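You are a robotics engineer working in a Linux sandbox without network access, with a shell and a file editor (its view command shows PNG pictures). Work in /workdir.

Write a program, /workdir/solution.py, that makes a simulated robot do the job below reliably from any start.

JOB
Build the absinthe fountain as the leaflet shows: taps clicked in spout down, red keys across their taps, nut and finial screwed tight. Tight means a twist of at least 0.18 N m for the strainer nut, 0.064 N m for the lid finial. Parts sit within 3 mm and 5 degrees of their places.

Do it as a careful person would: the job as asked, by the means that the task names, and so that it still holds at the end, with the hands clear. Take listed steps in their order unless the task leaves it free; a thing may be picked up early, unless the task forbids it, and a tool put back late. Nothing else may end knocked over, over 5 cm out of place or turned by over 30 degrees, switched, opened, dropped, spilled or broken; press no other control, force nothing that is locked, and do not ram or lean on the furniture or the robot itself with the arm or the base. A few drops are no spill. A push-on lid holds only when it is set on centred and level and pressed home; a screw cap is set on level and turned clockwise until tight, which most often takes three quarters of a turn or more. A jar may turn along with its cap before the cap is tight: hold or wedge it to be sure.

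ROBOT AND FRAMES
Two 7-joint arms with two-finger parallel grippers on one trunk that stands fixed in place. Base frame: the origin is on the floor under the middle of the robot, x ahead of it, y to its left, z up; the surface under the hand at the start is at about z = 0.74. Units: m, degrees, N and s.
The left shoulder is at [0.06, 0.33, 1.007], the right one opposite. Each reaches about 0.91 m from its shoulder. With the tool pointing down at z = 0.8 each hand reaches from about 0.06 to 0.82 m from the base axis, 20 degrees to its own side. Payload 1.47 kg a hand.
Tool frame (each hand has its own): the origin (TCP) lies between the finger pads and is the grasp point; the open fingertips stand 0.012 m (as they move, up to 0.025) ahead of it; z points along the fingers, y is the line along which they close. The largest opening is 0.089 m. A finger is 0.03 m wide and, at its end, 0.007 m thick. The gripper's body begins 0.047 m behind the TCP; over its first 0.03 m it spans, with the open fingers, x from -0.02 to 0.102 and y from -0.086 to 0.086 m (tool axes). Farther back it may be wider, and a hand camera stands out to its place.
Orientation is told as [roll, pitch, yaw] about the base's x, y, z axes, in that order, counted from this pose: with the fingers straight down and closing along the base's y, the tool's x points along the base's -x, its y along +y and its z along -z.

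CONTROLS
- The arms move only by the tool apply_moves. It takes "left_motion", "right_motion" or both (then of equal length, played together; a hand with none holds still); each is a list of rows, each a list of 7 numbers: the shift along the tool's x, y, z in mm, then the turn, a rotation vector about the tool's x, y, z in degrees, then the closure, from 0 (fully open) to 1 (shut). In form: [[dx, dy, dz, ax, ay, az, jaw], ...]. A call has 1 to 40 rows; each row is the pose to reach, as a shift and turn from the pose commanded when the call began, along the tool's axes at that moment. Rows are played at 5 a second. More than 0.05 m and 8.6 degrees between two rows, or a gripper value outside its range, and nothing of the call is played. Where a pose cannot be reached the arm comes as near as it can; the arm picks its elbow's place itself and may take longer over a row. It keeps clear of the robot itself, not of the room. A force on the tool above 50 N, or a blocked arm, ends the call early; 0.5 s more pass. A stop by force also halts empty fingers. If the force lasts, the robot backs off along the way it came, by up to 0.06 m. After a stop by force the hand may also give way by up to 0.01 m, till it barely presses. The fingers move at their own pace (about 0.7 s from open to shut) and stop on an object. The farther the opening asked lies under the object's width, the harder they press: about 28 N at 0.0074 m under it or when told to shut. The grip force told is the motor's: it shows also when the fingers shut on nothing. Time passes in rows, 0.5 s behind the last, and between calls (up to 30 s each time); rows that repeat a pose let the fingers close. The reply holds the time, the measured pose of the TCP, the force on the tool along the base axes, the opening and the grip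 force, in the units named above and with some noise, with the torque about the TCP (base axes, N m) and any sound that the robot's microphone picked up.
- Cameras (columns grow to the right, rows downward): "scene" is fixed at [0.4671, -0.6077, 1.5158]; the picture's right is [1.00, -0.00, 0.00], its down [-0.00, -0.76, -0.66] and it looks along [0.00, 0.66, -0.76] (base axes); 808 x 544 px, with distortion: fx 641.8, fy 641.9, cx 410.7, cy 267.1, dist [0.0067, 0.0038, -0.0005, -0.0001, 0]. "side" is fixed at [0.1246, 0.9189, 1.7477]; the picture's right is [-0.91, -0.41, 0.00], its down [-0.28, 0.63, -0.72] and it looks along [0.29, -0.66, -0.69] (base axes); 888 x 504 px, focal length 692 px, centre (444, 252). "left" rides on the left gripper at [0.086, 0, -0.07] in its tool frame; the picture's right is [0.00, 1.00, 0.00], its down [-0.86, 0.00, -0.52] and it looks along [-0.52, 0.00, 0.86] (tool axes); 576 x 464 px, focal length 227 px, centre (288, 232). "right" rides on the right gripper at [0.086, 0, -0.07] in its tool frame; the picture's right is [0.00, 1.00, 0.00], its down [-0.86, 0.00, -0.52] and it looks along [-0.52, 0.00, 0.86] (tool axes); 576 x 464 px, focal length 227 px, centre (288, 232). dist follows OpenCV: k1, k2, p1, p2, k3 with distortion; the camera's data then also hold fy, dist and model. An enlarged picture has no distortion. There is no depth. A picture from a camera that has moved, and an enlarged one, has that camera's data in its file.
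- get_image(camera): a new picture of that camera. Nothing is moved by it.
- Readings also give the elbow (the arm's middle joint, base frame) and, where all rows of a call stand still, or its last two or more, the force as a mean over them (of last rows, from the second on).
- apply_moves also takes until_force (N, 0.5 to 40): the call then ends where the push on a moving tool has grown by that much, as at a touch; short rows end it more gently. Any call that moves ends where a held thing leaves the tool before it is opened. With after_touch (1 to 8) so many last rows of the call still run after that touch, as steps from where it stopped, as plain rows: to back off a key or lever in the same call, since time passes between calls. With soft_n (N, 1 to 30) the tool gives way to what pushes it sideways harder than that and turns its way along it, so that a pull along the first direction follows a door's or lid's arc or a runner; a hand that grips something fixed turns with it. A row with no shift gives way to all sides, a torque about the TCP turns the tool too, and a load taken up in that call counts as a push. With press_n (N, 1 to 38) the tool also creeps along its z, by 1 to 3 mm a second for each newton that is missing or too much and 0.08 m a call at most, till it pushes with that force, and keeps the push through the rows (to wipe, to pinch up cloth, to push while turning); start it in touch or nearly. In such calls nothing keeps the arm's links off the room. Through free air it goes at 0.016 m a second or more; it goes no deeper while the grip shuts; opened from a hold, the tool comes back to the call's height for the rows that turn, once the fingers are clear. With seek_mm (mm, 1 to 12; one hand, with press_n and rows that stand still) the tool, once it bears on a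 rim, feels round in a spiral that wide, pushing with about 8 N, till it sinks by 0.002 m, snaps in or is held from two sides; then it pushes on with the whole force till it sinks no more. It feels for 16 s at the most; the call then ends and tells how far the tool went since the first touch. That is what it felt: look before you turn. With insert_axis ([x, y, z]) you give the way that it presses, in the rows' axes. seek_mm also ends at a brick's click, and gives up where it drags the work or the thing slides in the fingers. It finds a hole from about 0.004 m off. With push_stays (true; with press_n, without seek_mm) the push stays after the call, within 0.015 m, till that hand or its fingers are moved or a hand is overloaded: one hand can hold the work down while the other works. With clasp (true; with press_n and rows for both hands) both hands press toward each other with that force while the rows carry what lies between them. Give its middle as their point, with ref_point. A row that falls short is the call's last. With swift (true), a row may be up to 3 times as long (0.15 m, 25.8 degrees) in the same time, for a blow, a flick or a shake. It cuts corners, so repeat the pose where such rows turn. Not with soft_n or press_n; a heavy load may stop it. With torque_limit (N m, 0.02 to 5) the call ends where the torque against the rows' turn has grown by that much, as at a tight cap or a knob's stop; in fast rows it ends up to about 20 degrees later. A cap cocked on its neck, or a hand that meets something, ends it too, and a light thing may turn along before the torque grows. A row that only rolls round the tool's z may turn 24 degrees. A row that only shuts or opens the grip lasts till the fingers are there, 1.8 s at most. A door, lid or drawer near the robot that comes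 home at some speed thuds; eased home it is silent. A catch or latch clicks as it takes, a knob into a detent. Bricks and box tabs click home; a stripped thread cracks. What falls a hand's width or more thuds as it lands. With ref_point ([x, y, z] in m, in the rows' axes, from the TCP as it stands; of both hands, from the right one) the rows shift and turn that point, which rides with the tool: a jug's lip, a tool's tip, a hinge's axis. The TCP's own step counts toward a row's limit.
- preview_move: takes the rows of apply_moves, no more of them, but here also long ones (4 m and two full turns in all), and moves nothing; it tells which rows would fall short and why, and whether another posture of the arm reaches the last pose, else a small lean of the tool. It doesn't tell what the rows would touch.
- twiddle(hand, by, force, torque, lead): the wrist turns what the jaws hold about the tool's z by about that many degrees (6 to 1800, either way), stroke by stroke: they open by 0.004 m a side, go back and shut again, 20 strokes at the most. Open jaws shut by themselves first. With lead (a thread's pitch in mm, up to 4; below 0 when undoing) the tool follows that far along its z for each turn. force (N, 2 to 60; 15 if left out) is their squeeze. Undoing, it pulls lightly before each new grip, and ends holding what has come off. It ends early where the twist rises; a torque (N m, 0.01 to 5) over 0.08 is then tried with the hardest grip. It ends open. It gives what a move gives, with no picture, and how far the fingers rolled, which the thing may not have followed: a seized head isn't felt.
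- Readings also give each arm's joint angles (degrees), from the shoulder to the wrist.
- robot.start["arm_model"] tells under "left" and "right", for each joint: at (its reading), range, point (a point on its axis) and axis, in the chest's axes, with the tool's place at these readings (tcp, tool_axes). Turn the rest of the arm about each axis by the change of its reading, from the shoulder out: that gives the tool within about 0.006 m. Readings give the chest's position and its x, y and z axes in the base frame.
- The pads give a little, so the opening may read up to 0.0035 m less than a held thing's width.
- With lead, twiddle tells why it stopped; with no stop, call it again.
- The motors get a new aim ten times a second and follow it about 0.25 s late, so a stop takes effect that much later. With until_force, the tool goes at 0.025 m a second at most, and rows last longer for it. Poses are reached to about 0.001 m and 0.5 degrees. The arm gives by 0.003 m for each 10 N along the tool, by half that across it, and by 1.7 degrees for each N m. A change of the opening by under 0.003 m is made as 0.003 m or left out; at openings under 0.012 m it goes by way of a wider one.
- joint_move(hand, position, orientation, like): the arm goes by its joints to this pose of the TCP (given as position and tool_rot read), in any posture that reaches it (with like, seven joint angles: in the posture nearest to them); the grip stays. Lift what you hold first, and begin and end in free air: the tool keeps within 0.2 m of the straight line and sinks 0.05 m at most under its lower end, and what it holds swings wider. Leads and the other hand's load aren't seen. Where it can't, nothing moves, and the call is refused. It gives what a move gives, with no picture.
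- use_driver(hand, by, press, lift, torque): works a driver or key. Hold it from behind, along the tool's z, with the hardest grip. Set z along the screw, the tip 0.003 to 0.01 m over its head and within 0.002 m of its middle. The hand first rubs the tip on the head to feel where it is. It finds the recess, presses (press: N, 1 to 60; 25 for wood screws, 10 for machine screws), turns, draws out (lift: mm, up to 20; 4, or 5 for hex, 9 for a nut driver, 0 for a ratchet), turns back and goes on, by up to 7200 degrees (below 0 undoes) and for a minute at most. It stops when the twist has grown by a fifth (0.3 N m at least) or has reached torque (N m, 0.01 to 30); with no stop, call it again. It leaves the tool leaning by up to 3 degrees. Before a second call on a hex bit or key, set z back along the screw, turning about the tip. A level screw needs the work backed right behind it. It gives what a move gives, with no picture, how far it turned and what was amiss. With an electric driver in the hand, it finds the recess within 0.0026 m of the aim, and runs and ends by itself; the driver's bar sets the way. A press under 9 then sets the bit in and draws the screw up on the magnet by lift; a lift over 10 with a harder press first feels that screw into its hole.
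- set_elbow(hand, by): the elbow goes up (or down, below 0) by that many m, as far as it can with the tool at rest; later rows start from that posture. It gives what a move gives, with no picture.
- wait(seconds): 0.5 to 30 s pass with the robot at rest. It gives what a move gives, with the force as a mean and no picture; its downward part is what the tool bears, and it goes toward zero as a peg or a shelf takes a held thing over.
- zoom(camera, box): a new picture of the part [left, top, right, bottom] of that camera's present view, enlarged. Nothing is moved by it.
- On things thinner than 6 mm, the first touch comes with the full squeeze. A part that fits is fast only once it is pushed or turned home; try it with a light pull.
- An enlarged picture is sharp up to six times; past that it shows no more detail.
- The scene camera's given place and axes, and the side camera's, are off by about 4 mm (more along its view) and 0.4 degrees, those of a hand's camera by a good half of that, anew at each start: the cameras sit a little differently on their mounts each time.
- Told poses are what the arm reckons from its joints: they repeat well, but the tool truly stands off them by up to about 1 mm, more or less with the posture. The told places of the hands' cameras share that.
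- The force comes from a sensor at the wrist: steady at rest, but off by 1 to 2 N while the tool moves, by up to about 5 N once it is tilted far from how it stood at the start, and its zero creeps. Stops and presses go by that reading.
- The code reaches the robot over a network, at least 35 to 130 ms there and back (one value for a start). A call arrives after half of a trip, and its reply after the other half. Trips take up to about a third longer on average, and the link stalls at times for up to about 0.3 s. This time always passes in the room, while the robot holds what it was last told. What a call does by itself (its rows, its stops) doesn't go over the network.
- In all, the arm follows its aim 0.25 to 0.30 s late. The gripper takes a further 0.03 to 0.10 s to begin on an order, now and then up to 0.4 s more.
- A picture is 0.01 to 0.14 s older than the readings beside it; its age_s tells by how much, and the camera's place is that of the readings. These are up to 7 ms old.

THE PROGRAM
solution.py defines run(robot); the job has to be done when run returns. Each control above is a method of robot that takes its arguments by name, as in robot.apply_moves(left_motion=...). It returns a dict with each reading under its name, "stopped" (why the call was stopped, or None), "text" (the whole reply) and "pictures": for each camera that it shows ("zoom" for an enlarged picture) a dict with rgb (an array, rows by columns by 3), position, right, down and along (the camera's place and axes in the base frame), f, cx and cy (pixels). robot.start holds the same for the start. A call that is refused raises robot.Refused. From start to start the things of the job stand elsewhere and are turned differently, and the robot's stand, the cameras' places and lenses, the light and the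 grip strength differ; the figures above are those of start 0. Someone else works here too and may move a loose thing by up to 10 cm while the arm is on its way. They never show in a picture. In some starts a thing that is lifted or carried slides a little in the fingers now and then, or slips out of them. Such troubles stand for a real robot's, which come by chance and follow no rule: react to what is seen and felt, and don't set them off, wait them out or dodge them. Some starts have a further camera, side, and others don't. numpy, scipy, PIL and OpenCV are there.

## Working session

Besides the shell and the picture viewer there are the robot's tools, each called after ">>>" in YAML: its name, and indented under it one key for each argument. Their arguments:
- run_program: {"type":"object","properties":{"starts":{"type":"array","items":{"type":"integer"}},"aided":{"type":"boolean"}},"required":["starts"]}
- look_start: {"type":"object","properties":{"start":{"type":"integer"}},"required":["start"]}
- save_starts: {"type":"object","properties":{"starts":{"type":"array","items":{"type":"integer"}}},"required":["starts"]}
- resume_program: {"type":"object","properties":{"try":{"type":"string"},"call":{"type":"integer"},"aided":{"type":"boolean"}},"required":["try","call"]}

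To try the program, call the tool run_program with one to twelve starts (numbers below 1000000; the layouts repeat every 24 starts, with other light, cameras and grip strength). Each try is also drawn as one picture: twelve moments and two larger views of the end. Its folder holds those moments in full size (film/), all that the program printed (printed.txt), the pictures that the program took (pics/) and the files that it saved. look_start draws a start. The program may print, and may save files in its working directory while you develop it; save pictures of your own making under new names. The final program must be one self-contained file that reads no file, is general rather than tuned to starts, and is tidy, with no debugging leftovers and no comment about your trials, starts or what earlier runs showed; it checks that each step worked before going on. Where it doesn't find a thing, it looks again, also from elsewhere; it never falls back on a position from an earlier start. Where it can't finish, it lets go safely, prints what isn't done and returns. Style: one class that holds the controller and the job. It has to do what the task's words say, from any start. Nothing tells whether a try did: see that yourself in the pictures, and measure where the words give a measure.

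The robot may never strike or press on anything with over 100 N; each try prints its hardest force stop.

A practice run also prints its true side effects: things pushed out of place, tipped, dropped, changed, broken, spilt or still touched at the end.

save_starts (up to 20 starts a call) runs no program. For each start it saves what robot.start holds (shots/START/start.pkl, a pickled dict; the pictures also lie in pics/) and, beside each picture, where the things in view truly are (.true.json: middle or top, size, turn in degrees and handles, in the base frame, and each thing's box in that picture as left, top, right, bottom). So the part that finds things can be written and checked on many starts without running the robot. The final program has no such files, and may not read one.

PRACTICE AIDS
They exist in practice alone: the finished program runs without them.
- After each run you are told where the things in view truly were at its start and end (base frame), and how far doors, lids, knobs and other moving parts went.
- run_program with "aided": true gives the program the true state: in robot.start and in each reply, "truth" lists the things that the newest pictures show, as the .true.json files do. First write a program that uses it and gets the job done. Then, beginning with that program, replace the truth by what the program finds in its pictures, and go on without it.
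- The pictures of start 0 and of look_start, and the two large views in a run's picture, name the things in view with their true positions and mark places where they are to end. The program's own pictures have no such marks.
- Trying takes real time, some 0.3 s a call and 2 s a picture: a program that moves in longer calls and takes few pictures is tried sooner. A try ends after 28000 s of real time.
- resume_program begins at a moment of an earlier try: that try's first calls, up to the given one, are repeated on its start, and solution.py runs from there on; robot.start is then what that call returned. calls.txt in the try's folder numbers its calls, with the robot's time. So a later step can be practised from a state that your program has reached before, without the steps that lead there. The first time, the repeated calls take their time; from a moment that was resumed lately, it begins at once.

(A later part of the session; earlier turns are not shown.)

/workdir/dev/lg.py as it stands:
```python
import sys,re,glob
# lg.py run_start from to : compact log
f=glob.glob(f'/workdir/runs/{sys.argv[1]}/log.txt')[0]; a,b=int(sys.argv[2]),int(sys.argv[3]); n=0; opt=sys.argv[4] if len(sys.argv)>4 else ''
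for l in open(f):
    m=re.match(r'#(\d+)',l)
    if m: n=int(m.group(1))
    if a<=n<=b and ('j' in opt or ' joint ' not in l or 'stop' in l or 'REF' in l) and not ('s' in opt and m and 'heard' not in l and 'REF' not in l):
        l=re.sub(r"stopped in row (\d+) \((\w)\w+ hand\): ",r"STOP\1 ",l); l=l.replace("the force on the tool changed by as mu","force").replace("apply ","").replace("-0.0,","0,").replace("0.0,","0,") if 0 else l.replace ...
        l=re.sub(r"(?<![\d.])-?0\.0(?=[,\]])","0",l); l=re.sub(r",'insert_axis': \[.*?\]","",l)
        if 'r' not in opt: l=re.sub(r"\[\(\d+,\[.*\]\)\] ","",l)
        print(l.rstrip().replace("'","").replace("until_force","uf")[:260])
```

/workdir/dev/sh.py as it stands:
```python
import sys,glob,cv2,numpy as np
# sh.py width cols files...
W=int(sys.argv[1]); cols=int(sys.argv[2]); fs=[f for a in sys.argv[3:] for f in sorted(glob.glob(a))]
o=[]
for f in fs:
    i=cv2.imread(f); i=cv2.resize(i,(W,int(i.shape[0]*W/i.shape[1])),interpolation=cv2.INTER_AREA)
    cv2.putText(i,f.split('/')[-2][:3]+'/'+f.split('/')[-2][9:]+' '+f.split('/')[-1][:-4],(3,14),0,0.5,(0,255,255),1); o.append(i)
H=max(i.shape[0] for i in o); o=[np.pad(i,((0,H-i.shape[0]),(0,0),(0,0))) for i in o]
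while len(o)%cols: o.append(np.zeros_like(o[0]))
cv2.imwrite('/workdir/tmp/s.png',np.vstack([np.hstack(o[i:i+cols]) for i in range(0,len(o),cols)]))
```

```bash
cd /workdir && python3 dev/lg.py 042_start8 207 258 | cut -c1-200 | head -70; python3 dev/sh.py 1500 1 runs/042_start8/m0207_14_hub.jpg runs/042_start8/m0256_15_foot.jpg
```

```text
#208 371.4  r p=[609.8,89.6,960.6] r=[-0.1,-50.0,1.1] F=[0.3,0.5,-2.9] M=[-0.06,0.13,-0.06] w=54.1
#209 376.4 {uf: 6} r p=[610.0,89.6,924.8] r=[0,-50.1,1.4] F=[0.2,0.7,-1.5] M=[-0.07,0.16,-0.09] w=54.1 STOP22 force
#210 377.5  r p=[610.6,90.6,926.9] r=[0,-50.1,1.3] F=[0.5,0.6,-3.0] M=[-0.07,0.13,-0.07] w=54.1
#211 379.1 {uf: 6} r p=[610.9,90.2,924.6] r=[0,-50.1,1.4] F=[0.5,0.2,-1.7] M=[-0.04,0.13,-0.04] w=54.1 STOP5 forcec
#212 380.1  r p=[609.3,90.5,926.6] r=[0,-50.1,1.4] F=[0.3,0.7,-2.9] M=[-0.09,0.13,-0.1] w=54.1
#213 381.7 {uf: 6} r p=[609.3,89.9,924.6] r=[0,-50.1,1.4] F=[0.5,0.5,-1.6] M=[-0.06,0.14,-0.06] w=54.1 STOP5 forcec
#214 382.8  r p=[609.4,89.8,926.7] r=[0.7,-50.2,0.8] F=[0.3,0.5,-2.9] M=[-0.07,0.12,-0.07] w=54.1
#215 384.4 {uf: 6} r p=[609.9,89.8,924.8] r=[0.6,-50.2,0.9] F=[0.7,0.7,-1.8] M=[-0.05,0.15,-0.04] w=54.1 STOP5 forcec
#216 385.4  r p=[609.4,88.7,926.5] r=[0,-50.0,1.4] F=[0.5,1.1,-3.3] M=[-0.04,0.12,-0.06] w=54.1
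#217 387.1 {uf: 6} r p=[609.8,88.5,924.8] r=[0.2,-50.1,1.1] F=[0.2,0.8,-1.6] M=[-0.07,0.13,-0.08] w=54.1 STOP5 forcec
#218 388.1  r p=[610.1,88.7,926.7] r=[0.2,-50.1,1.1] F=[0.4,0.7,-3.0] M=[-0.05,0.15,-0.07] w=54.1
#219 389.7 {uf: 6} r p=[610.4,88.7,924.8] r=[0.2,-50.1,1.1] F=[0.3,0.8,-1.5] M=[-0.06,0.16,-0.06] w=54.1 STOP5 forcec
#220 390.8  r p=[611.2,89.5,927.0] r=[0.2,-50.0,1.2] F=[-1.6,0.2,-3.1] M=[-0.05,0.18,-0.04] w=54.1
#221 392.1 {uf: 6} r p=[610.8,89.5,924.7] r=[-0.1,-50.3,1.9] F=[-0.8,0.6,-3.3] M=[-0.07,0.17,-0.07] w=54.1 STOP3 forcec
#222 393.1  r p=[611.0,90.1,926.5] r=[-0.2,-50.1,1.5] F=[-2.3,0.7,-4.6] M=[-0.04,0.22,-0.05] w=54.1
#223 394.5 {uf: 6} r p=[611.1,89.9,927.2] r=[0.1,-50.1,1.2] F=[-1.0,0.5,-2.4] M=[-0.07,0.18,-0.06] w=54.1 STOP4 forcec
#224 395.6  r p=[611.1,89.8,928.6] r=[-0.1,-49.9,1.3] F=[-2.5,-0.4,-4.1] M=[-0.07,0.22,-0.08] w=54.1
#225 396.9 {uf: 6} r p=[611.0,89.5,929.1] r=[0.1,-50.1,1.2] F=[-0.9,0.4,-2.8] M=[-0.06,0.21,-0.08] w=54.1 STOP3 forcec
#226 397.9  r p=[611.0,90.5,930.8] r=[-0.1,-50.1,1.2] F=[-0.7,-1.6,-3.3] M=[-0.11,0.18,-0.08] w=54.1
#227 399.5 {uf: 6} r p=[610.5,91.0,925.9] r=[-0.2,-49.9,1.4] F=[-1.1,-2.2,-4.8] M=[-0.11,0.19,-0.08] w=54.1 STOP5 forcec
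#228 400.6  r p=[609.8,91.0,931.2] r=[0.3,-50.6,1.1] F=[-0.3,-2.3,-2.3] M=[-0.12,0.14,-0.1] w=54.1
#229 402.4 {uf: 6} r p=[609.2,91.0,924.5] r=[0.2,-50.7,1.1] F=[0.5,-0.7,-2.2] M=[-0.07,0.11,-0.06] w=54.1 STOP6 forcec
#230 403.4  r p=[609.6,90.8,926.3] r=[0.5,-49.8,1.3] F=[2.0,-1.0,-4.2] M=[-0.08,0.11,-0.07] w=54.1
#231 405.0 {uf: 6} r p=[609.7,90.6,924.5] r=[0.4,-49.9,1.4] F=[0.9,-0.3,-1.5] M=[-0.12,0.11,-0.1] w=54.1 STOP5 forcec
#232 406.0  r p=[608.7,89.6,925.6] r=[0.4,-50.2,1.0] F=[4.6,2.4,-4.8] M=[-0.05,0.03,-0.06] w=54.1
#233 407.5 {uf: 6} r p=[608.6,89.5,924.6] r=[0.4,-50.2,1.1] F=[3.5,2.2,-1.6] M=[-0.04,0.07,-0.06] w=54.1 STOP4 forcec
#234 408.6  r p=[608.6,89.4,924.7] r=[0.4,-50.1,1.3] F=[4.8,4.2,-4.6] M=[0,0.06,-0.03] w=54.1
#235 410.2 {uf: 6} r p=[608.5,89.3,924.5] r=[0.6,-50.5,1.1] F=[2.8,2.2,-1.1] M=[-0.05,0.06,-0.05] w=54.1 STOP5 forcec
#236 411.2  r p=[609.0,89.0,925.1] r=[-0.2,-49.6,1.7] F=[4.0,5.3,-4.4] M=[0.04,0.04,-0.03] w=54.1
#237 412.7 {uf: 6} r p=[609.3,88.9,924.4] r=[0.1,-49.8,1.4] F=[1.2,1.0,-0.9] M=[-0.07,0.11,-0.08] w=54.1 STOP5 forcec
#238 413.8  r p=[610.6,88.5,926.4] r=[0.2,-49.7,1.4] F=[-0.7,1.8,-4.0] M=[-0.05,0.16,-0.07] w=54.1
#239 415.2 {uf: 6} r p=[610.9,89.0,924.6] r=[0.4,-50.0,1.2] F=[-0.6,1.6,-3.1] M=[-0.03,0.13,-0.06] w=54.1 STOP4 forcec
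#240 416.3  r p=[610.6,88.9,925.4] r=[0.2,-50.2,1.2] F=[-2.8,2.6,-4.8] M=[-0.01,0.21,-0.05] w=54.1
#241 417.7 {uf: 6} r p=[610.7,89.1,924.5] r=[0.5,-50.2,1.0] F=[-2.2,1.6,-3.0] M=[-0.04,0.2,-0.04] w=54.1 STOP4 forcec
#242 418.8  r p=[611.0,89.4,925.0] r=[-0.6,-50.0,2.0] F=[-5.3,1.3,-5.0] M=[-0.04,0.29,-0.06] w=54.1
#243 420.2 {uf: 6} r p=[611.0,89.5,924.8] r=[-0.4,-49.8,1.8] F=[-4.3,1.1,-3.6] M=[-0.08,0.22,-0.08] w=54.1 STOP4 forcec
#244 421.2  r p=[612.1,89.7,925.2] r=[-0.1,-50.0,1.1] F=[-5.3,0.5,-4.9] M=[-0.07,0.32,-0.07] w=54.1
#245 422.8 {uf: 6} r p=[611.4,89.8,925.4] r=[0.1,-49.9,1.0] F=[-6.2,-0.2,-1.8] M=[-0.08,0.29,-0.07] w=54.1 STOP5 forcec
#246 423.8  r p=[612.7,90.3,926.0] r=[-0.2,-50.5,1.6] F=[-5.7,-1.4,-3.3] M=[-0.12,0.29,-0.11] w=54.1
#247 425.2 {uf: 6} r p=[611.9,89.8,925.9] r=[-0.2,-50.4,1.6] F=[-6.2,-1.2,-1.9] M=[-0.1,0.31,-0.09] w=54.1 STOP4 forcec
#248 426.9 {uf: 4} r p=[611.4,89.9,928.7] r=[-0.2,-50.5,1.4] F=[-6.8,-1.1,-0.9] M=[-0.11,0.26,-0.11] w=54.1 STOP5 forcec
#249 428.4 {uf: 4} r p=[611.4,90.1,929.6] r=[-0.3,-50.5,1.5] F=[-6.4,-1.4,-1.0] M=[-0.1,0.29,-0.06] w=54.1 STOP4 forcec
#250 430.9  r p=[611.3,89.9,929.9] r=[-0.3,-50.3,1.5] F=[0.6,0.7,0.4] M=[-0.08,0.1,-0.1] w=67.5
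#251 433.1  r p=[568.6,89.3,967.1] r=[0.2,-50.8,1.1] F=[0.6,0.3,0.4] M=[-0.04,0.1,-0.05] w=67.5
   m0256_15_foot q=0.72/262 d=[1.2,0.7,0.9] r=[0,0,0.3] q=0.59/674 d=[1.7,1.7,-5.0] r=[0.2,1.2,0.4]
   inspect hub [ 0.7 -0.2 21.9] [-0.   0.9  0. ]
== #256 440s SETBACK the hub sits 21.9 mm and 0.9 degrees out of its place
== step hub at call 256 clock 439.9 real 519 cpu 103
```

View /workdir/tmp/s.png

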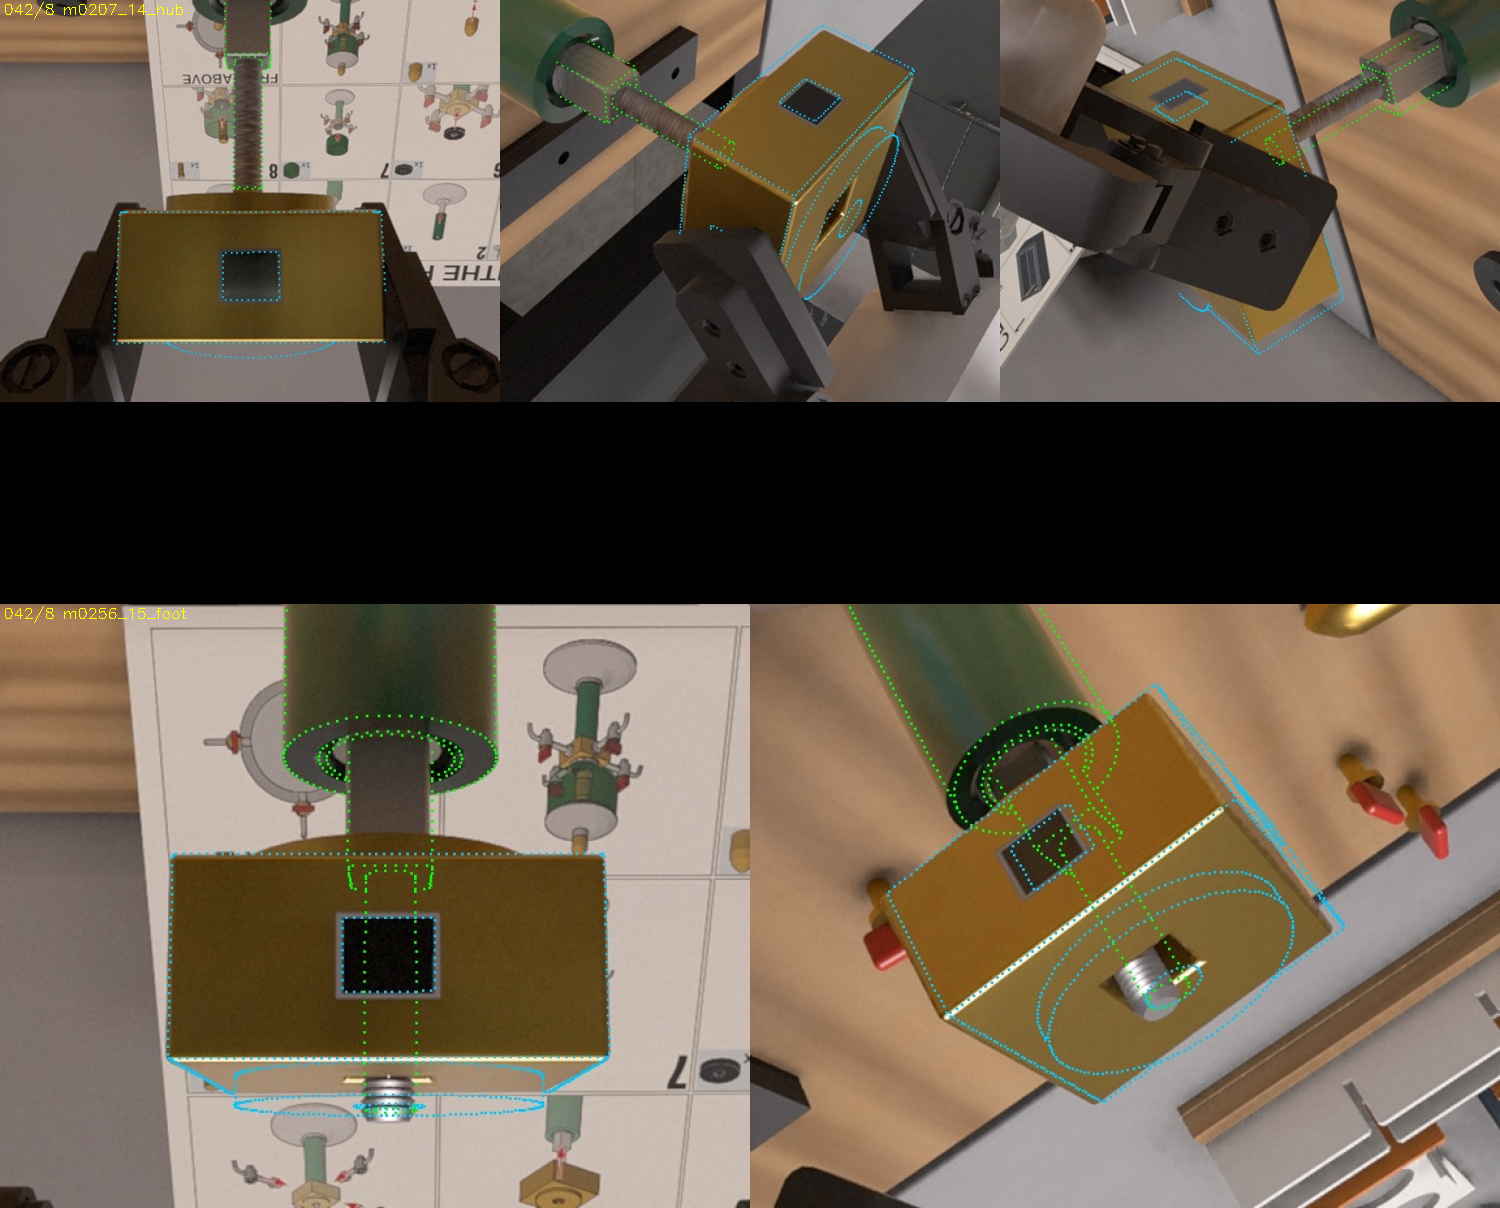

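```bash
cd /workdir && cat src/c_parts.py
```

```text
# ---------------------------------------------------------------- the things on the table (mm, upright, origin at the bottom)

def elbow_pipe():
    """The tap's spout: out of the valve, round a bend and down."""
    knots = np.array([(-9, 0), (-18, 0), (-22.2, -0.8), (-25.7, -3.2), (-28, -6.7), (-28.9, -10.8), (-30.1, -18.9)], float)
    pieces = join(*[moved(shift(a[0], 0, a[1]) @ turn(1, heading((b - a)[::-1])), rod("steel", 3, 0, np.linalg.norm(b - a)))
                    for a, b in zip(knots, knots[1:])])
    pieces["joins"] = 0
    pieces["joins"][-1, 1] = SHARP
    return pieces


SHAPES = {
    "foot": join(lathe("steel", (66.5, 0), (67, 6), (39.5, 21), (19, 34), (19, 40)), rod("steel", 9, 40, 139),
                 box("steel", (-6, 6), (-6, 6), (139, 158)), rod("steel", 3.7, 158, 192.3)),
    "sleeve": join(rod("green", 15.8, 0, 100), *[ring(r, z) for r in (9.5, 10.7) for z in (0, 100)]),
    "hub": join(box("brass", (-26.7, 26.7), (-26.7, 26.7), (0.3, 25.7)), rod("brass", 22, 25.7, 29.8), ring(5, 29.8),
                *[moved(turn(2, a), box("", (26.9, 26.9), (-5.6, 5.6), (8.4, 17.6))) for a in (0, 90, 180, 270)]),
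    "tap": join(rod("steel", 9.5, -9, 11), ring(5.7, 11), rod("steel", 4.3, -18.7, -9), elbow_pipe(),
                moved(turn(1, 90), join(rod("steel", 4.5, 8, 39), rod("steel", 9, 39, 43))),
                box("steel", (43, 56), (-4.7, 4.7), (-4, 4))),
    "key": join(lathe("brass", (2.8, 0), (3.9, 2.5), (3.9, 15)), rod("brass", 7.4, 15, 18),
                box("red", (-11.3, 11.3), (-2.8, 2.8), (18, 31.6))),
    "seal": join(rod("black", 21, 0, 8), ring(4.7, 8), ring(4.7, 0)),
    "bowl": join(lathe("glass", (27.3, 0), (40.2, 9), (48, 17.2), (51.3, 25), (52, 31), (52, 85)), ring(49, 85)),
    "nut": join(rod("brass", 11, 0, 52), rod("brass", 12.8, 52, 68), ring(4.9, 0)),
    "lid": join(lathe("steel", (48, 0), (48, 6), (54, 6), (54, 9), (40, 18), (24, 23.2), (11, 26), (11, 39)),
                rod("steel", 2.7, 39, 50.5)),
    "finial": join(lathe("brass", (11.5, 0), (11.5, 18), (9.7, 23), (6.5, 28), (3.8, 31), (0.7, 33)), ring(4.3, 0)),
    "tap holder": box("black", (-30, 30), (-105, 105), (0, 16)),
    "key holder": box("black", (-20, 20), (-105, 105), (0, 16)),
}

SKINS = {kind: surface(solids, (2 if kind in ("tap", "key") else 3) * MM) for kind, solids in SHAPES.items()}

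# How each kind may stand or lie, the usual way first: its turn from upright, and its height (mm) where it sits in a holder.
UPRIGHT = np.eye(4)
RESTS = {
    "foot": [(UPRIGHT, 0)],
    "bowl": [(UPRIGHT, 0)],
    "lid": [(UPRIGHT, 0)],
    "sleeve": [(UPRIGHT, 0), (turn(1, 90), 0)],
    "hub": [(UPRIGHT, 0), (turn(1, 90), 0), (turn(1, 180), 0)],
    "nut": [(turn(1, 88), 0), (UPRIGHT, 0), (turn(1, 180), 0)],
    "key": [(UPRIGHT, 0), (UPRIGHT, 6), (turn(0, 104), 0)],
    "finial": [(turn(1, 100), 0), (UPRIGHT, 0)],
    "tap holder": [(UPRIGHT, 0)],
    "key holder": [(UPRIGHT, 0)],
    "seal": [(UPRIGHT, 0)],
    "tap": [(turn(0, 90), 0), (turn(0, -90), 0)],
}
COUNT = {"tap": 4, "key": 4}
TAP_SLOTS = shift(-17.5, np.array([-78, -26, 26, 78]), 25)

# The moves that leave a kind looking and fitting the same.
ROUND = turn(2, np.arange(0, 360, 15))
SYMMETRY = {
    "sleeve": np.concatenate([ROUND, shift(z=100) @ turn(0, 180) @ ROUND]),
    "seal": np.concatenate([ROUND, shift(z=8) @ turn(0, 180) @ ROUND]),
    "hub": ROUND[::6], "key": ROUND[::12], "tap": ROUND[:1],
    "foot": ROUND, "bowl": ROUND, "nut": ROUND, "lid": ROUND, "finial": ROUND,
}

# Where the pads may close on each kind: a frame whose y is the closing line, the width there,
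# and how far past that point the fingertips should reach (mm).
PINCHES = {
    "foot": [(shift(z=184), 7.4, 12), (shift(z=62), 18, 15)],
    "sleeve": [(shift(z=82), 31.6, 17)],
    "hub": [(shift(z=14), 54, 12)],
    "tap": [(shift(-25, 0, -3) @ turn(2, a), 6, 9) for a in (0, 180)]
    + [(shift(10, 0, -3.85) @ turn(0, 90) @ turn(2, a), 29.7, 8) for a in (0, 180)],
    "key": [(shift(z=26), 5.6, 6), (shift(z=25) @ turn(2, 90), 22.6, 8)],
    "seal": [(shift(z=6.5), 42, 5)],
    "bowl": [(shift(0, 49.3, 76) @ turn(2, a), 5.5, 15) for a in (0, 180)],
    "nut": [(shift(z=60), 25.6, 12), (shift(z=20), 22, 10)],
    "lid": [(shift(z=33), 22, 6)],
    "finial": [(shift(z=11), 23, 9)],
}
# Less sure pinches, for a thing that can't be reached otherwise.
AWKWARD_PINCHES = {
    "hub": [(shift(z=14) @ turn(2, 45), 75, 12)],
    "key": [(shift(z=z) @ turn(2, sense * a), width, 8) for z, a, width in ((19, 22, 14.8), (25, 60, 22.4)) for sense in (-1, 1)],
    "nut": [(shift(z=34) @ turn(0, a), 68, 10) for a in (-90, 90)],
    "finial": [(shift(z=16.5) @ turn(1, -10) @ turn(0, a), 33.5, 9) for a in (-90, 90)],
}


def resting(kind, rest):
    """The pose of a kind that rests with its middle over the origin."""
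    turned, height = rest
    points = apply(turned, SKINS[kind])
    low, high = points.min(0), points.max(0)
    return pose((-(low[0] + high[0]) / 2, -(low[1] + high[1]) / 2, height * MM - low[2])) @ turned


def make_thing(kind, at):
    """A thing is built once it is on the fountain, and done once it has been seen to sit there as it should."""
    return Record(kind=kind, pose=at, built=False, done=False, score=0.0, rivals=[])


def solids_of(*things):
    return join(NOTHING, *[moved(thing.pose, SHAPES[thing.kind]) for thing in things])


def skin_of(*things):
    return np.vstack([np.zeros((0, 3))] + [apply(thing.pose, SKINS[thing.kind]) for thing in things])


# ---------------------------------------------------------------- the leaflet

# The parts in their order: what each sits on and where, how far out it is lined up, and from how much higher it comes (mm).
LEAFLET = {
    "sleeve": ("foot", [shift(z=40)], 159, 25),
    "hub": ("foot", [shift(z=140)], 59, 25),
    "tap": ("hub", turn(2, [0, 90, 180, 270]) @ shift(70.5, 0, 13) @ turn(2, 180), 18, 35),
    "key": ("tap", [shift(z=-4) @ turn(2, 90)], 20, 25),
    "seal": ("foot", [shift(z=170)], 29, 25),
    "bowl": ("foot", [shift(z=178)], 21, 25),
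    "nut": ("foot", [shift(z=183)], 16, 75),
    "lid": ("bowl", [shift(z=79)], 12, 25),
    "finial": ("lid", [shift(z=39)], 17, 25),
}
# For the screwed parts: the thread's pitch (mm) and the twist that counts as tight (N m).
THREADS = {"nut": (1.3, 0.18), "finial": (1.0, 0.064)}


def seats_for(kind, built):
    """The free seats that the built things offer to a kind."""
    name, mates, hover, rise = LEAFLET[kind]
    seats = [Record(parent=parent, mate=mate, hover=hover, rise=rise, outward=-mate[:3, 0] if kind == "tap" else Z)
             for parent in built if parent.kind == name for mate in mates]
    return [seat for seat in seats
            if all(np.linalg.norm((thing.pose - place_of(seat))[:3, 3]) > 0.02 for thing in built if thing.kind == kind)]


def outward(seat):
    return seat.parent.pose[:3, :3] @ seat.outward


def place_of(seat, out=0.0):
    """The pose of a thing that is so many mm out from its seat."""
    return pose(outward(seat) * out * MM) @ seat.parent.pose @ seat.mate


def leads(seat):
    """Shifts from a seat to places along the way to it."""
    out = outward(seat) * seat.hover * MM
    return [out * t for t in np.linspace(0, 1, int(seat.hover / 45) + 2)[1:]] + [out + Z * seat.rise * MM]
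```

```bash
cd /workdir && for s in 1 6 11; do python3 dev/lg.py 042_start$s 0 400 s | grep -o "hub([^)]*)" | head -1; python3 dev/lg.py 042_start$s 0 400 s | grep "take hub" | cut -c1-200; done; python3 dev/sh.py 1500 2 runs/042_start8/m0156_10_hub.jpg runs/042_start8/m0156_11_hub.jpg runs/042_start8/m0170_12_hub.jpg runs/042_start8/m0185_13_hub.jpg
```

```text
hub(516,-190,180;0.56)
== take hub at [ 0.516 -0.19   0.768] w=54 left lean 60 cost 2.7 -> left lean 30 cost 1.2 STOPOVER
== take hub at [0.527 0.193 0.767] w=54 left lean 10 cost 1.1 -> left lean 80 cost 2.4
== take hub at [ 0.622 -0.06   0.965] w=54 held -> left lean 80 cost 2.4
hub(656,103,0;0.56)
== take hub at [0.656 0.103 0.766] w=54 right lean 50 cost 2.5 -> right lean 40 cost 2.6 STOPOVER
== take hub at [0.645 0.125 0.767] w=54 left lean 30 cost 1.5 -> left lean 60 cost 1.7
hub(606,17,0;0.57)
== take hub at [0.606 0.017 0.739] w=54 left lean 0 cost 1.5 -> left lean 0 cost 1.1 STOPOVER
== take hub at [0.605 0.018 0.765] w=54 left lean 50 cost 2.1 -> left lean 40 cost 1.5 STOPOVER
== take hub at [0.606 0.018 0.81 ] w=54 held -> left lean 40 cost 1.8 STOPOVER
== take hub at [0.522 0.376 0.797] w=54 held -> left lean 40 cost 1.6 STOPOVER
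== take hub at [0.507 0.377 0.767] w=54 left lean 10 cost 1.1 -> left lean 80 cost 2.2
```

View /workdir/tmp/s.png

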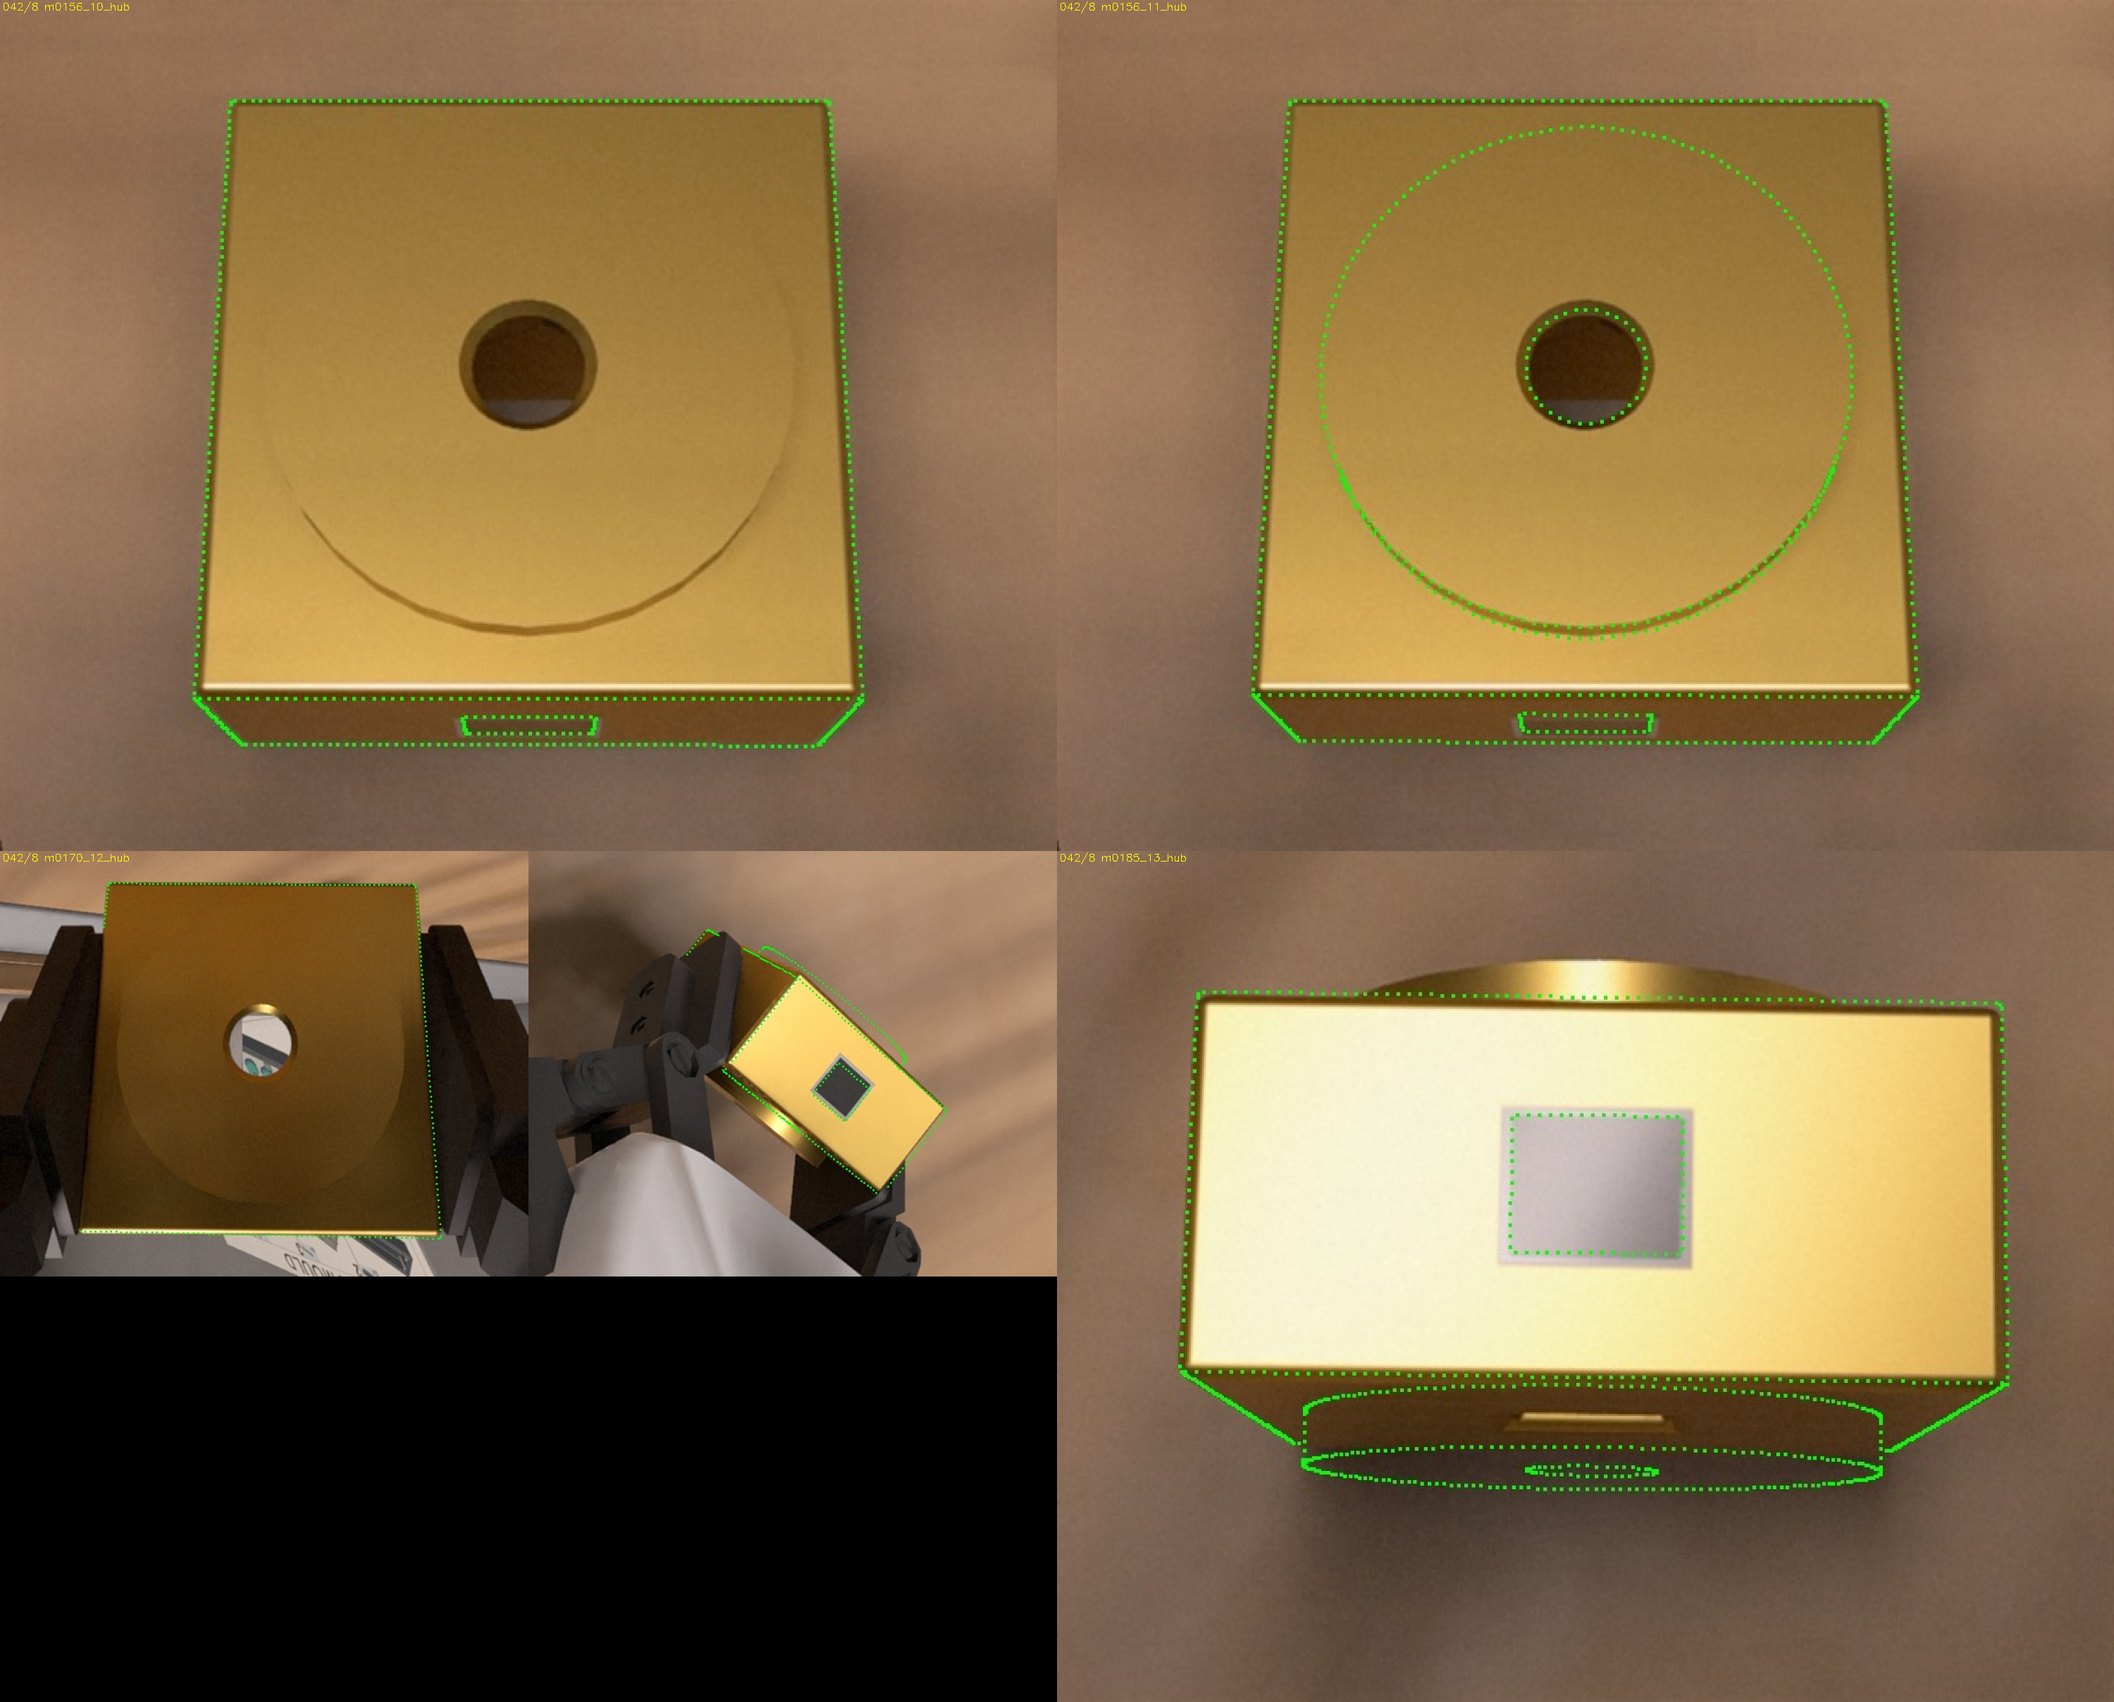

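```bash
cd /workdir && cat src/g_looking.py
```

```text
    # ------------------------------------------------------------ looking

    def picture(self, hand, points=None):
        """A view from a hand's camera: all that it sees, or enlarged on the points."""
        self.rest()
        lens = self.lenses[hand]
        size = np.array(lens["rgb"].shape[1::-1], float)
        camera = self.tool(hand) @ self.cameras.get(hand, CAMERA)
        centre, half = size / 2, size / 2
        if points is not None:
            seen = apply(np.linalg.inv(camera), points)
            pixels = seen[:, :2] / np.maximum(seen[:, 2:], 0.02) * lens["f"] + (lens["cx"], lens["cy"])
            half = half * np.clip(((np.ptp(pixels, axis=0) + 24) / size).max(), 1 / 6, 1)
            centre = np.clip((pixels.min(0) + pixels.max(0)) / 2, half, size - half)
        frame = np.clip(np.r_[centre - half, centre + half], 0, np.r_[size, size])
        picture = self.robot.zoom(camera=hand, box=frame.tolist())["pictures"]["zoom"]
        other = OTHER[hand]
        hands = join(moved(self.tool(hand), gripper(self.opening(hand))[:14]), moved(self.tool(other), gripper(self.opening(other))))
        view = make_view(picture, camera, hands)
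        view.hands = hands
        return view

    def measure(self, views, things, bodies):
        """Fits the bodies of these things to the views, in which the other things may hide them."""
        others = opaque(solids_of(*[thing for thing in self.things if not any(thing is own for own in things)]))
        for view in views:
            view.blockers = join(view.hands, others)
        wider = [Record(**{**vars(body), "freedom": 3 * body.freedom}) for body in bodies]
        fit(views, bodies, 1.5 * MM)
        if min(body.quality for body in bodies) < 0.5:
            fit(views, wider, 1.5 * MM)
            if sum(wide.quality - body.quality for wide, body in zip(wider, bodies)) > 0.08:
                for body, wide in zip(bodies, wider):
                    vars(body).update(vars(wide))

    def calibrate(self, hand):
        """Finds where the camera sits on the hand, from how it sees the open pads."""
        tool, skin = self.tool(hand), surface(pads(FULL_OPENING))
        views = [self.picture(hand, apply(tool, skin[skin[:, 1] * side > 0])) for side in (-1, 1)]
        for view in views:
            view.camera, view.eye, view.blockers = CAMERA, CAMERA[:3, 3], NOTHING
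        body = make_body(pads(FULL_OPENING), np.eye(4), 2.5, 0)
        fit(views, [body], 0)
        self.cameras[hand] = np.linalg.inv(body.pose) @ CAMERA if body.quality > 0.45 else CAMERA

    def aim_camera(self, hand, centre, directions, costs, distances, world):
        """Takes the camera to the best place from which it sees the centre from one of the directions."""
        spans, rolls, tips = np.array(list(product(distances, np.arange(0, 360, 30), (0, 20)))).T
        solids = gripper(FULL_OPENING)
        here = self.joints(hand)

        def from_direction(i):
            d = directions[i]
            facing = pose(centre, rot(2, heading(d)) @ rot(1, angle(d, Z) + 180))
            tools = facing @ shift(z=-spans / MM) @ turn(2, rolls) @ turn(0, -tips) @ np.linalg.inv(CAMERA)
            strain, joints = follow(hand, tools[:, None])
            strain += costs[i] + 6 * (spans - min(distances)) + tips / 100 + np.abs(joints[:, 0] - here).sum(1) / 1000

            def check(k):
                return Record(cost=strain[k], joints=joints[k, 0]) if room(hand, joints[k, 0], solids, world) > 0.9 * AMPLE else None

            return cheapest(strain, check, 12)

        best = cheapest(costs + 0.3, from_direction)
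        if not best:
            raise Setback(f"the {hand} camera finds no place to look from")
        self.travel(hand, best.joints)
        if self.jaws[hand] < FULL_OPENING:
            self.set_jaws(hand, FULL_OPENING)

    def watch(self, hand, marks, other_eye=None, extra=()):
        """Takes the camera to where it sees the marks (points, by thing) well, and from another side than the other eye."""
        centre = np.vstack([points for _, points in marks]).mean(0)
        directions = np.array([rot(2, a) @ rot(1, -e) @ X for a, e in product(range(0, 360, 20), (18, 30, 45, 60))])
        costs = 0.5 * np.abs(directions[:, 2] - 0.5) + self.doubt * self.random.random(len(directions))
        if other_eye is not None:
            costs += 4 * (1 - np.sin(np.radians(angle(directions, other_eye - centre))))
        other = moved(self.tool(OTHER[hand]), gripper(self.opening(OTHER[hand])))
        for thing, points in marks:
            near = [t for t in self.things if t is not thing and np.linalg.norm(t.pose[:3, 3] - centre) < 0.3]
            blockers = join(other, opaque(solids_of(*near)))
            points = self.random.permutation(points)[:40]
            shown = np.array([1 - hidden(blockers, centre + 0.2 * d, points, MM).mean() for d in directions])
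            costs += 4 * (1 - shown / (shown.max() + 1e-6))
        self.aim_camera(hand, centre, directions, costs, (0.19, 0.24, 0.3), self.world(hand, extra=extra))

    def overlook(self, hand, spot):
        """A wide view of the table from above the spot."""
        directions = unit(np.array([Z] + list(Z + 0.3 * circle(1, 0, 1))))
        self.aim_camera(hand, np.r_[spot, TABLE], directions, 0.02 * angle(directions, Z), (0.36, 0.42, 0.48), self.world(hand))
        if hand not in self.cameras:
            self.calibrate(hand)
        view = self.picture(hand)
        view.shares, view.open = classify(view), uncovered(view, view.hands)
        return view

    def survey(self):
        """Looks the table over and finds all that isn't built in yet; looks from further places while something is missing."""
        known = self.fountain()
        views = []
        for attempt in range(3):
            for hand in HANDS:
                self.park(OTHER[hand])
                for spot in ((0.72, 0.22), (0.56, 0.03), (0.46, 0.25)):
                    jitter = self.random.uniform(-0.08, 0.08, 2) * (attempt > 0 or self.doubt > 0)
                    views.append(self.overlook(hand, np.multiply(spot, (1, SIDE[hand])) + jitter))
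            self.area = table_top(views)
            self.things = known + recognise(views, self.area, known)
            if not self.things:
                continue
            self.clutter = find_clutter(views, self.area, self.things)
            if all(len(self.all(kind)) == COUNT.get(kind, 1) for kind in SHAPES):
                break
        self.park(HANDS[-1])
        if not self.all("foot"):
            raise Setback("no foot was found")

    def relocate(self, thing, at):
        """Corrects a thing's pose, and that of everything built together with it."""
        change = at @ np.linalg.inv(thing.pose)
        for other in self.things:
            if other is thing or (thing.built and other.built):
                other.pose = change @ other.pose

    def confirm(self, hand, thing):
        """Takes a close look at a thing on the table before it is picked up."""
        view = self.picture(hand, skin_of(thing))
        bodies = [on_table(make_thing(thing.kind, at), 3, 8) for at in [thing.pose] + thing.rivals]
        for body in bodies:
            self.measure([view], [thing], [body])
        best = max(bodies, key=lambda body: body.quality + 0.04 * (body is bodies[0]))
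        if best.quality < 0.4:
            raise Setback(f"the {thing.kind} isn't where it was")
        thing.pose, thing.rivals = best.pose, []
        return best is bodies[0]

    def standing(self, built, at, shifts, turns):
        """Built things, to be fitted as one with their foot at this pose."""
        return make_body(moved(np.linalg.inv(self.foot.pose), solids_of(*built)), at, shifts, (0, 0, turns), pivot=np.zeros(3))

    def carried(self, hand):
        """What a hand holds, to be fitted: it may have slid and turned between the pads."""
        hold = self.held[hand]
        return make_body(SHAPES[hold.thing.kind], hold.thing.pose, (2.5, 0.6, 2.5), (1.5, 4, 2.5), self.tool(hand)[:3, :3],
                         apply(np.linalg.inv(hold.offset), (0, 0, 0.015)))

    def look_round(self, stance, marks, points, sides):
        """Views of the points from a hand's own camera, and from so many sides by the other hand, which stays out of its way."""
        hand = stance.hand
        views = [self.picture(hand, points)]
        for side in range(sides):
            self.watch(OTHER[hand], marks, views[-1].eye if side == sides - 1 else None, swept(stance))
            views.append(self.picture(OTHER[hand], points))
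        return views

    def read_foot(self):
        """Takes a close look at the top of the stem from two sides, to learn where the foot stands and how it is turned."""
        foot = self.foot
        foot.built = True
        top = skin_of(*self.fountain())
        top = top[np.abs(top[:, 2] - TABLE - 0.16) < 0.035]
        self.watch("left", [(foot, top)])
        self.watch("right", [(foot, top)], apply(self.tool("left"), CAMERA[:3, 3]))
        views = [self.picture(hand, top) for hand in HANDS]
        bodies = [self.standing(self.fountain(), foot.pose @ turn(2, yaw), (2, 2, 0.6), 6) for yaw in range(-30, 60, 15)]
        for body in bodies:
            self.measure(views, self.fountain(), [body])
        best = max(bodies, key=lambda body: body.quality)
        if best.quality < 0.35:
            raise Setback("the stem isn't seen where it should be")
        self.relocate(foot, best.pose)

    def read_hold(self, hand, views):
        """Learns how the thing lies between the pads."""
        hold, body = self.held[hand], self.carried(hand)
        self.measure(views, [hold.thing], [body])
        if body.quality < 0.35:
            raise Setback(f"the {hold.thing.kind} isn't seen in the hand as it should be")
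        hold.offset, hold.thing.pose = np.linalg.inv(self.tool(hand)) @ body.pose, body.pose

    def inspect(self, thing, stance):
        """Measures where a built thing sits; tells how far (mm) and by how much (degrees) it is out of its seat."""
        others = [other for other in self.fountain() if other is not thing]
        skin, rest = skin_of(thing), skin_of(*others)
        points = np.vstack([skin, rest[cKDTree(skin).query(rest)[0] < 35 * MM]])
        views = self.look_round(stance, [(thing, skin)], points, 1 + (self.doubt > 0))
        fixed = self.standing(others, self.foot.pose, (1.5, 1.5, 1), 1)
        seated = make_body(SHAPES[thing.kind], thing.pose, 1.5, (1, 1, 3))
        self.measure(views, self.fountain(), [fixed, seated])
        if min(fixed.quality, seated.quality) < 0.3:
            thing.built = fixed.quality < 0.3 or not self.doubt
            raise Setback(f"the {thing.kind} isn't seen in its place")
        self.relocate(self.foot, fixed.pose)
        thing.pose = seated.pose
        d, r = difference(place_of(thing.seat) @ SYMMETRY[thing.kind][thing.index], thing.pose)
        return np.linalg.norm(d) / MM, np.linalg.norm(r)
```

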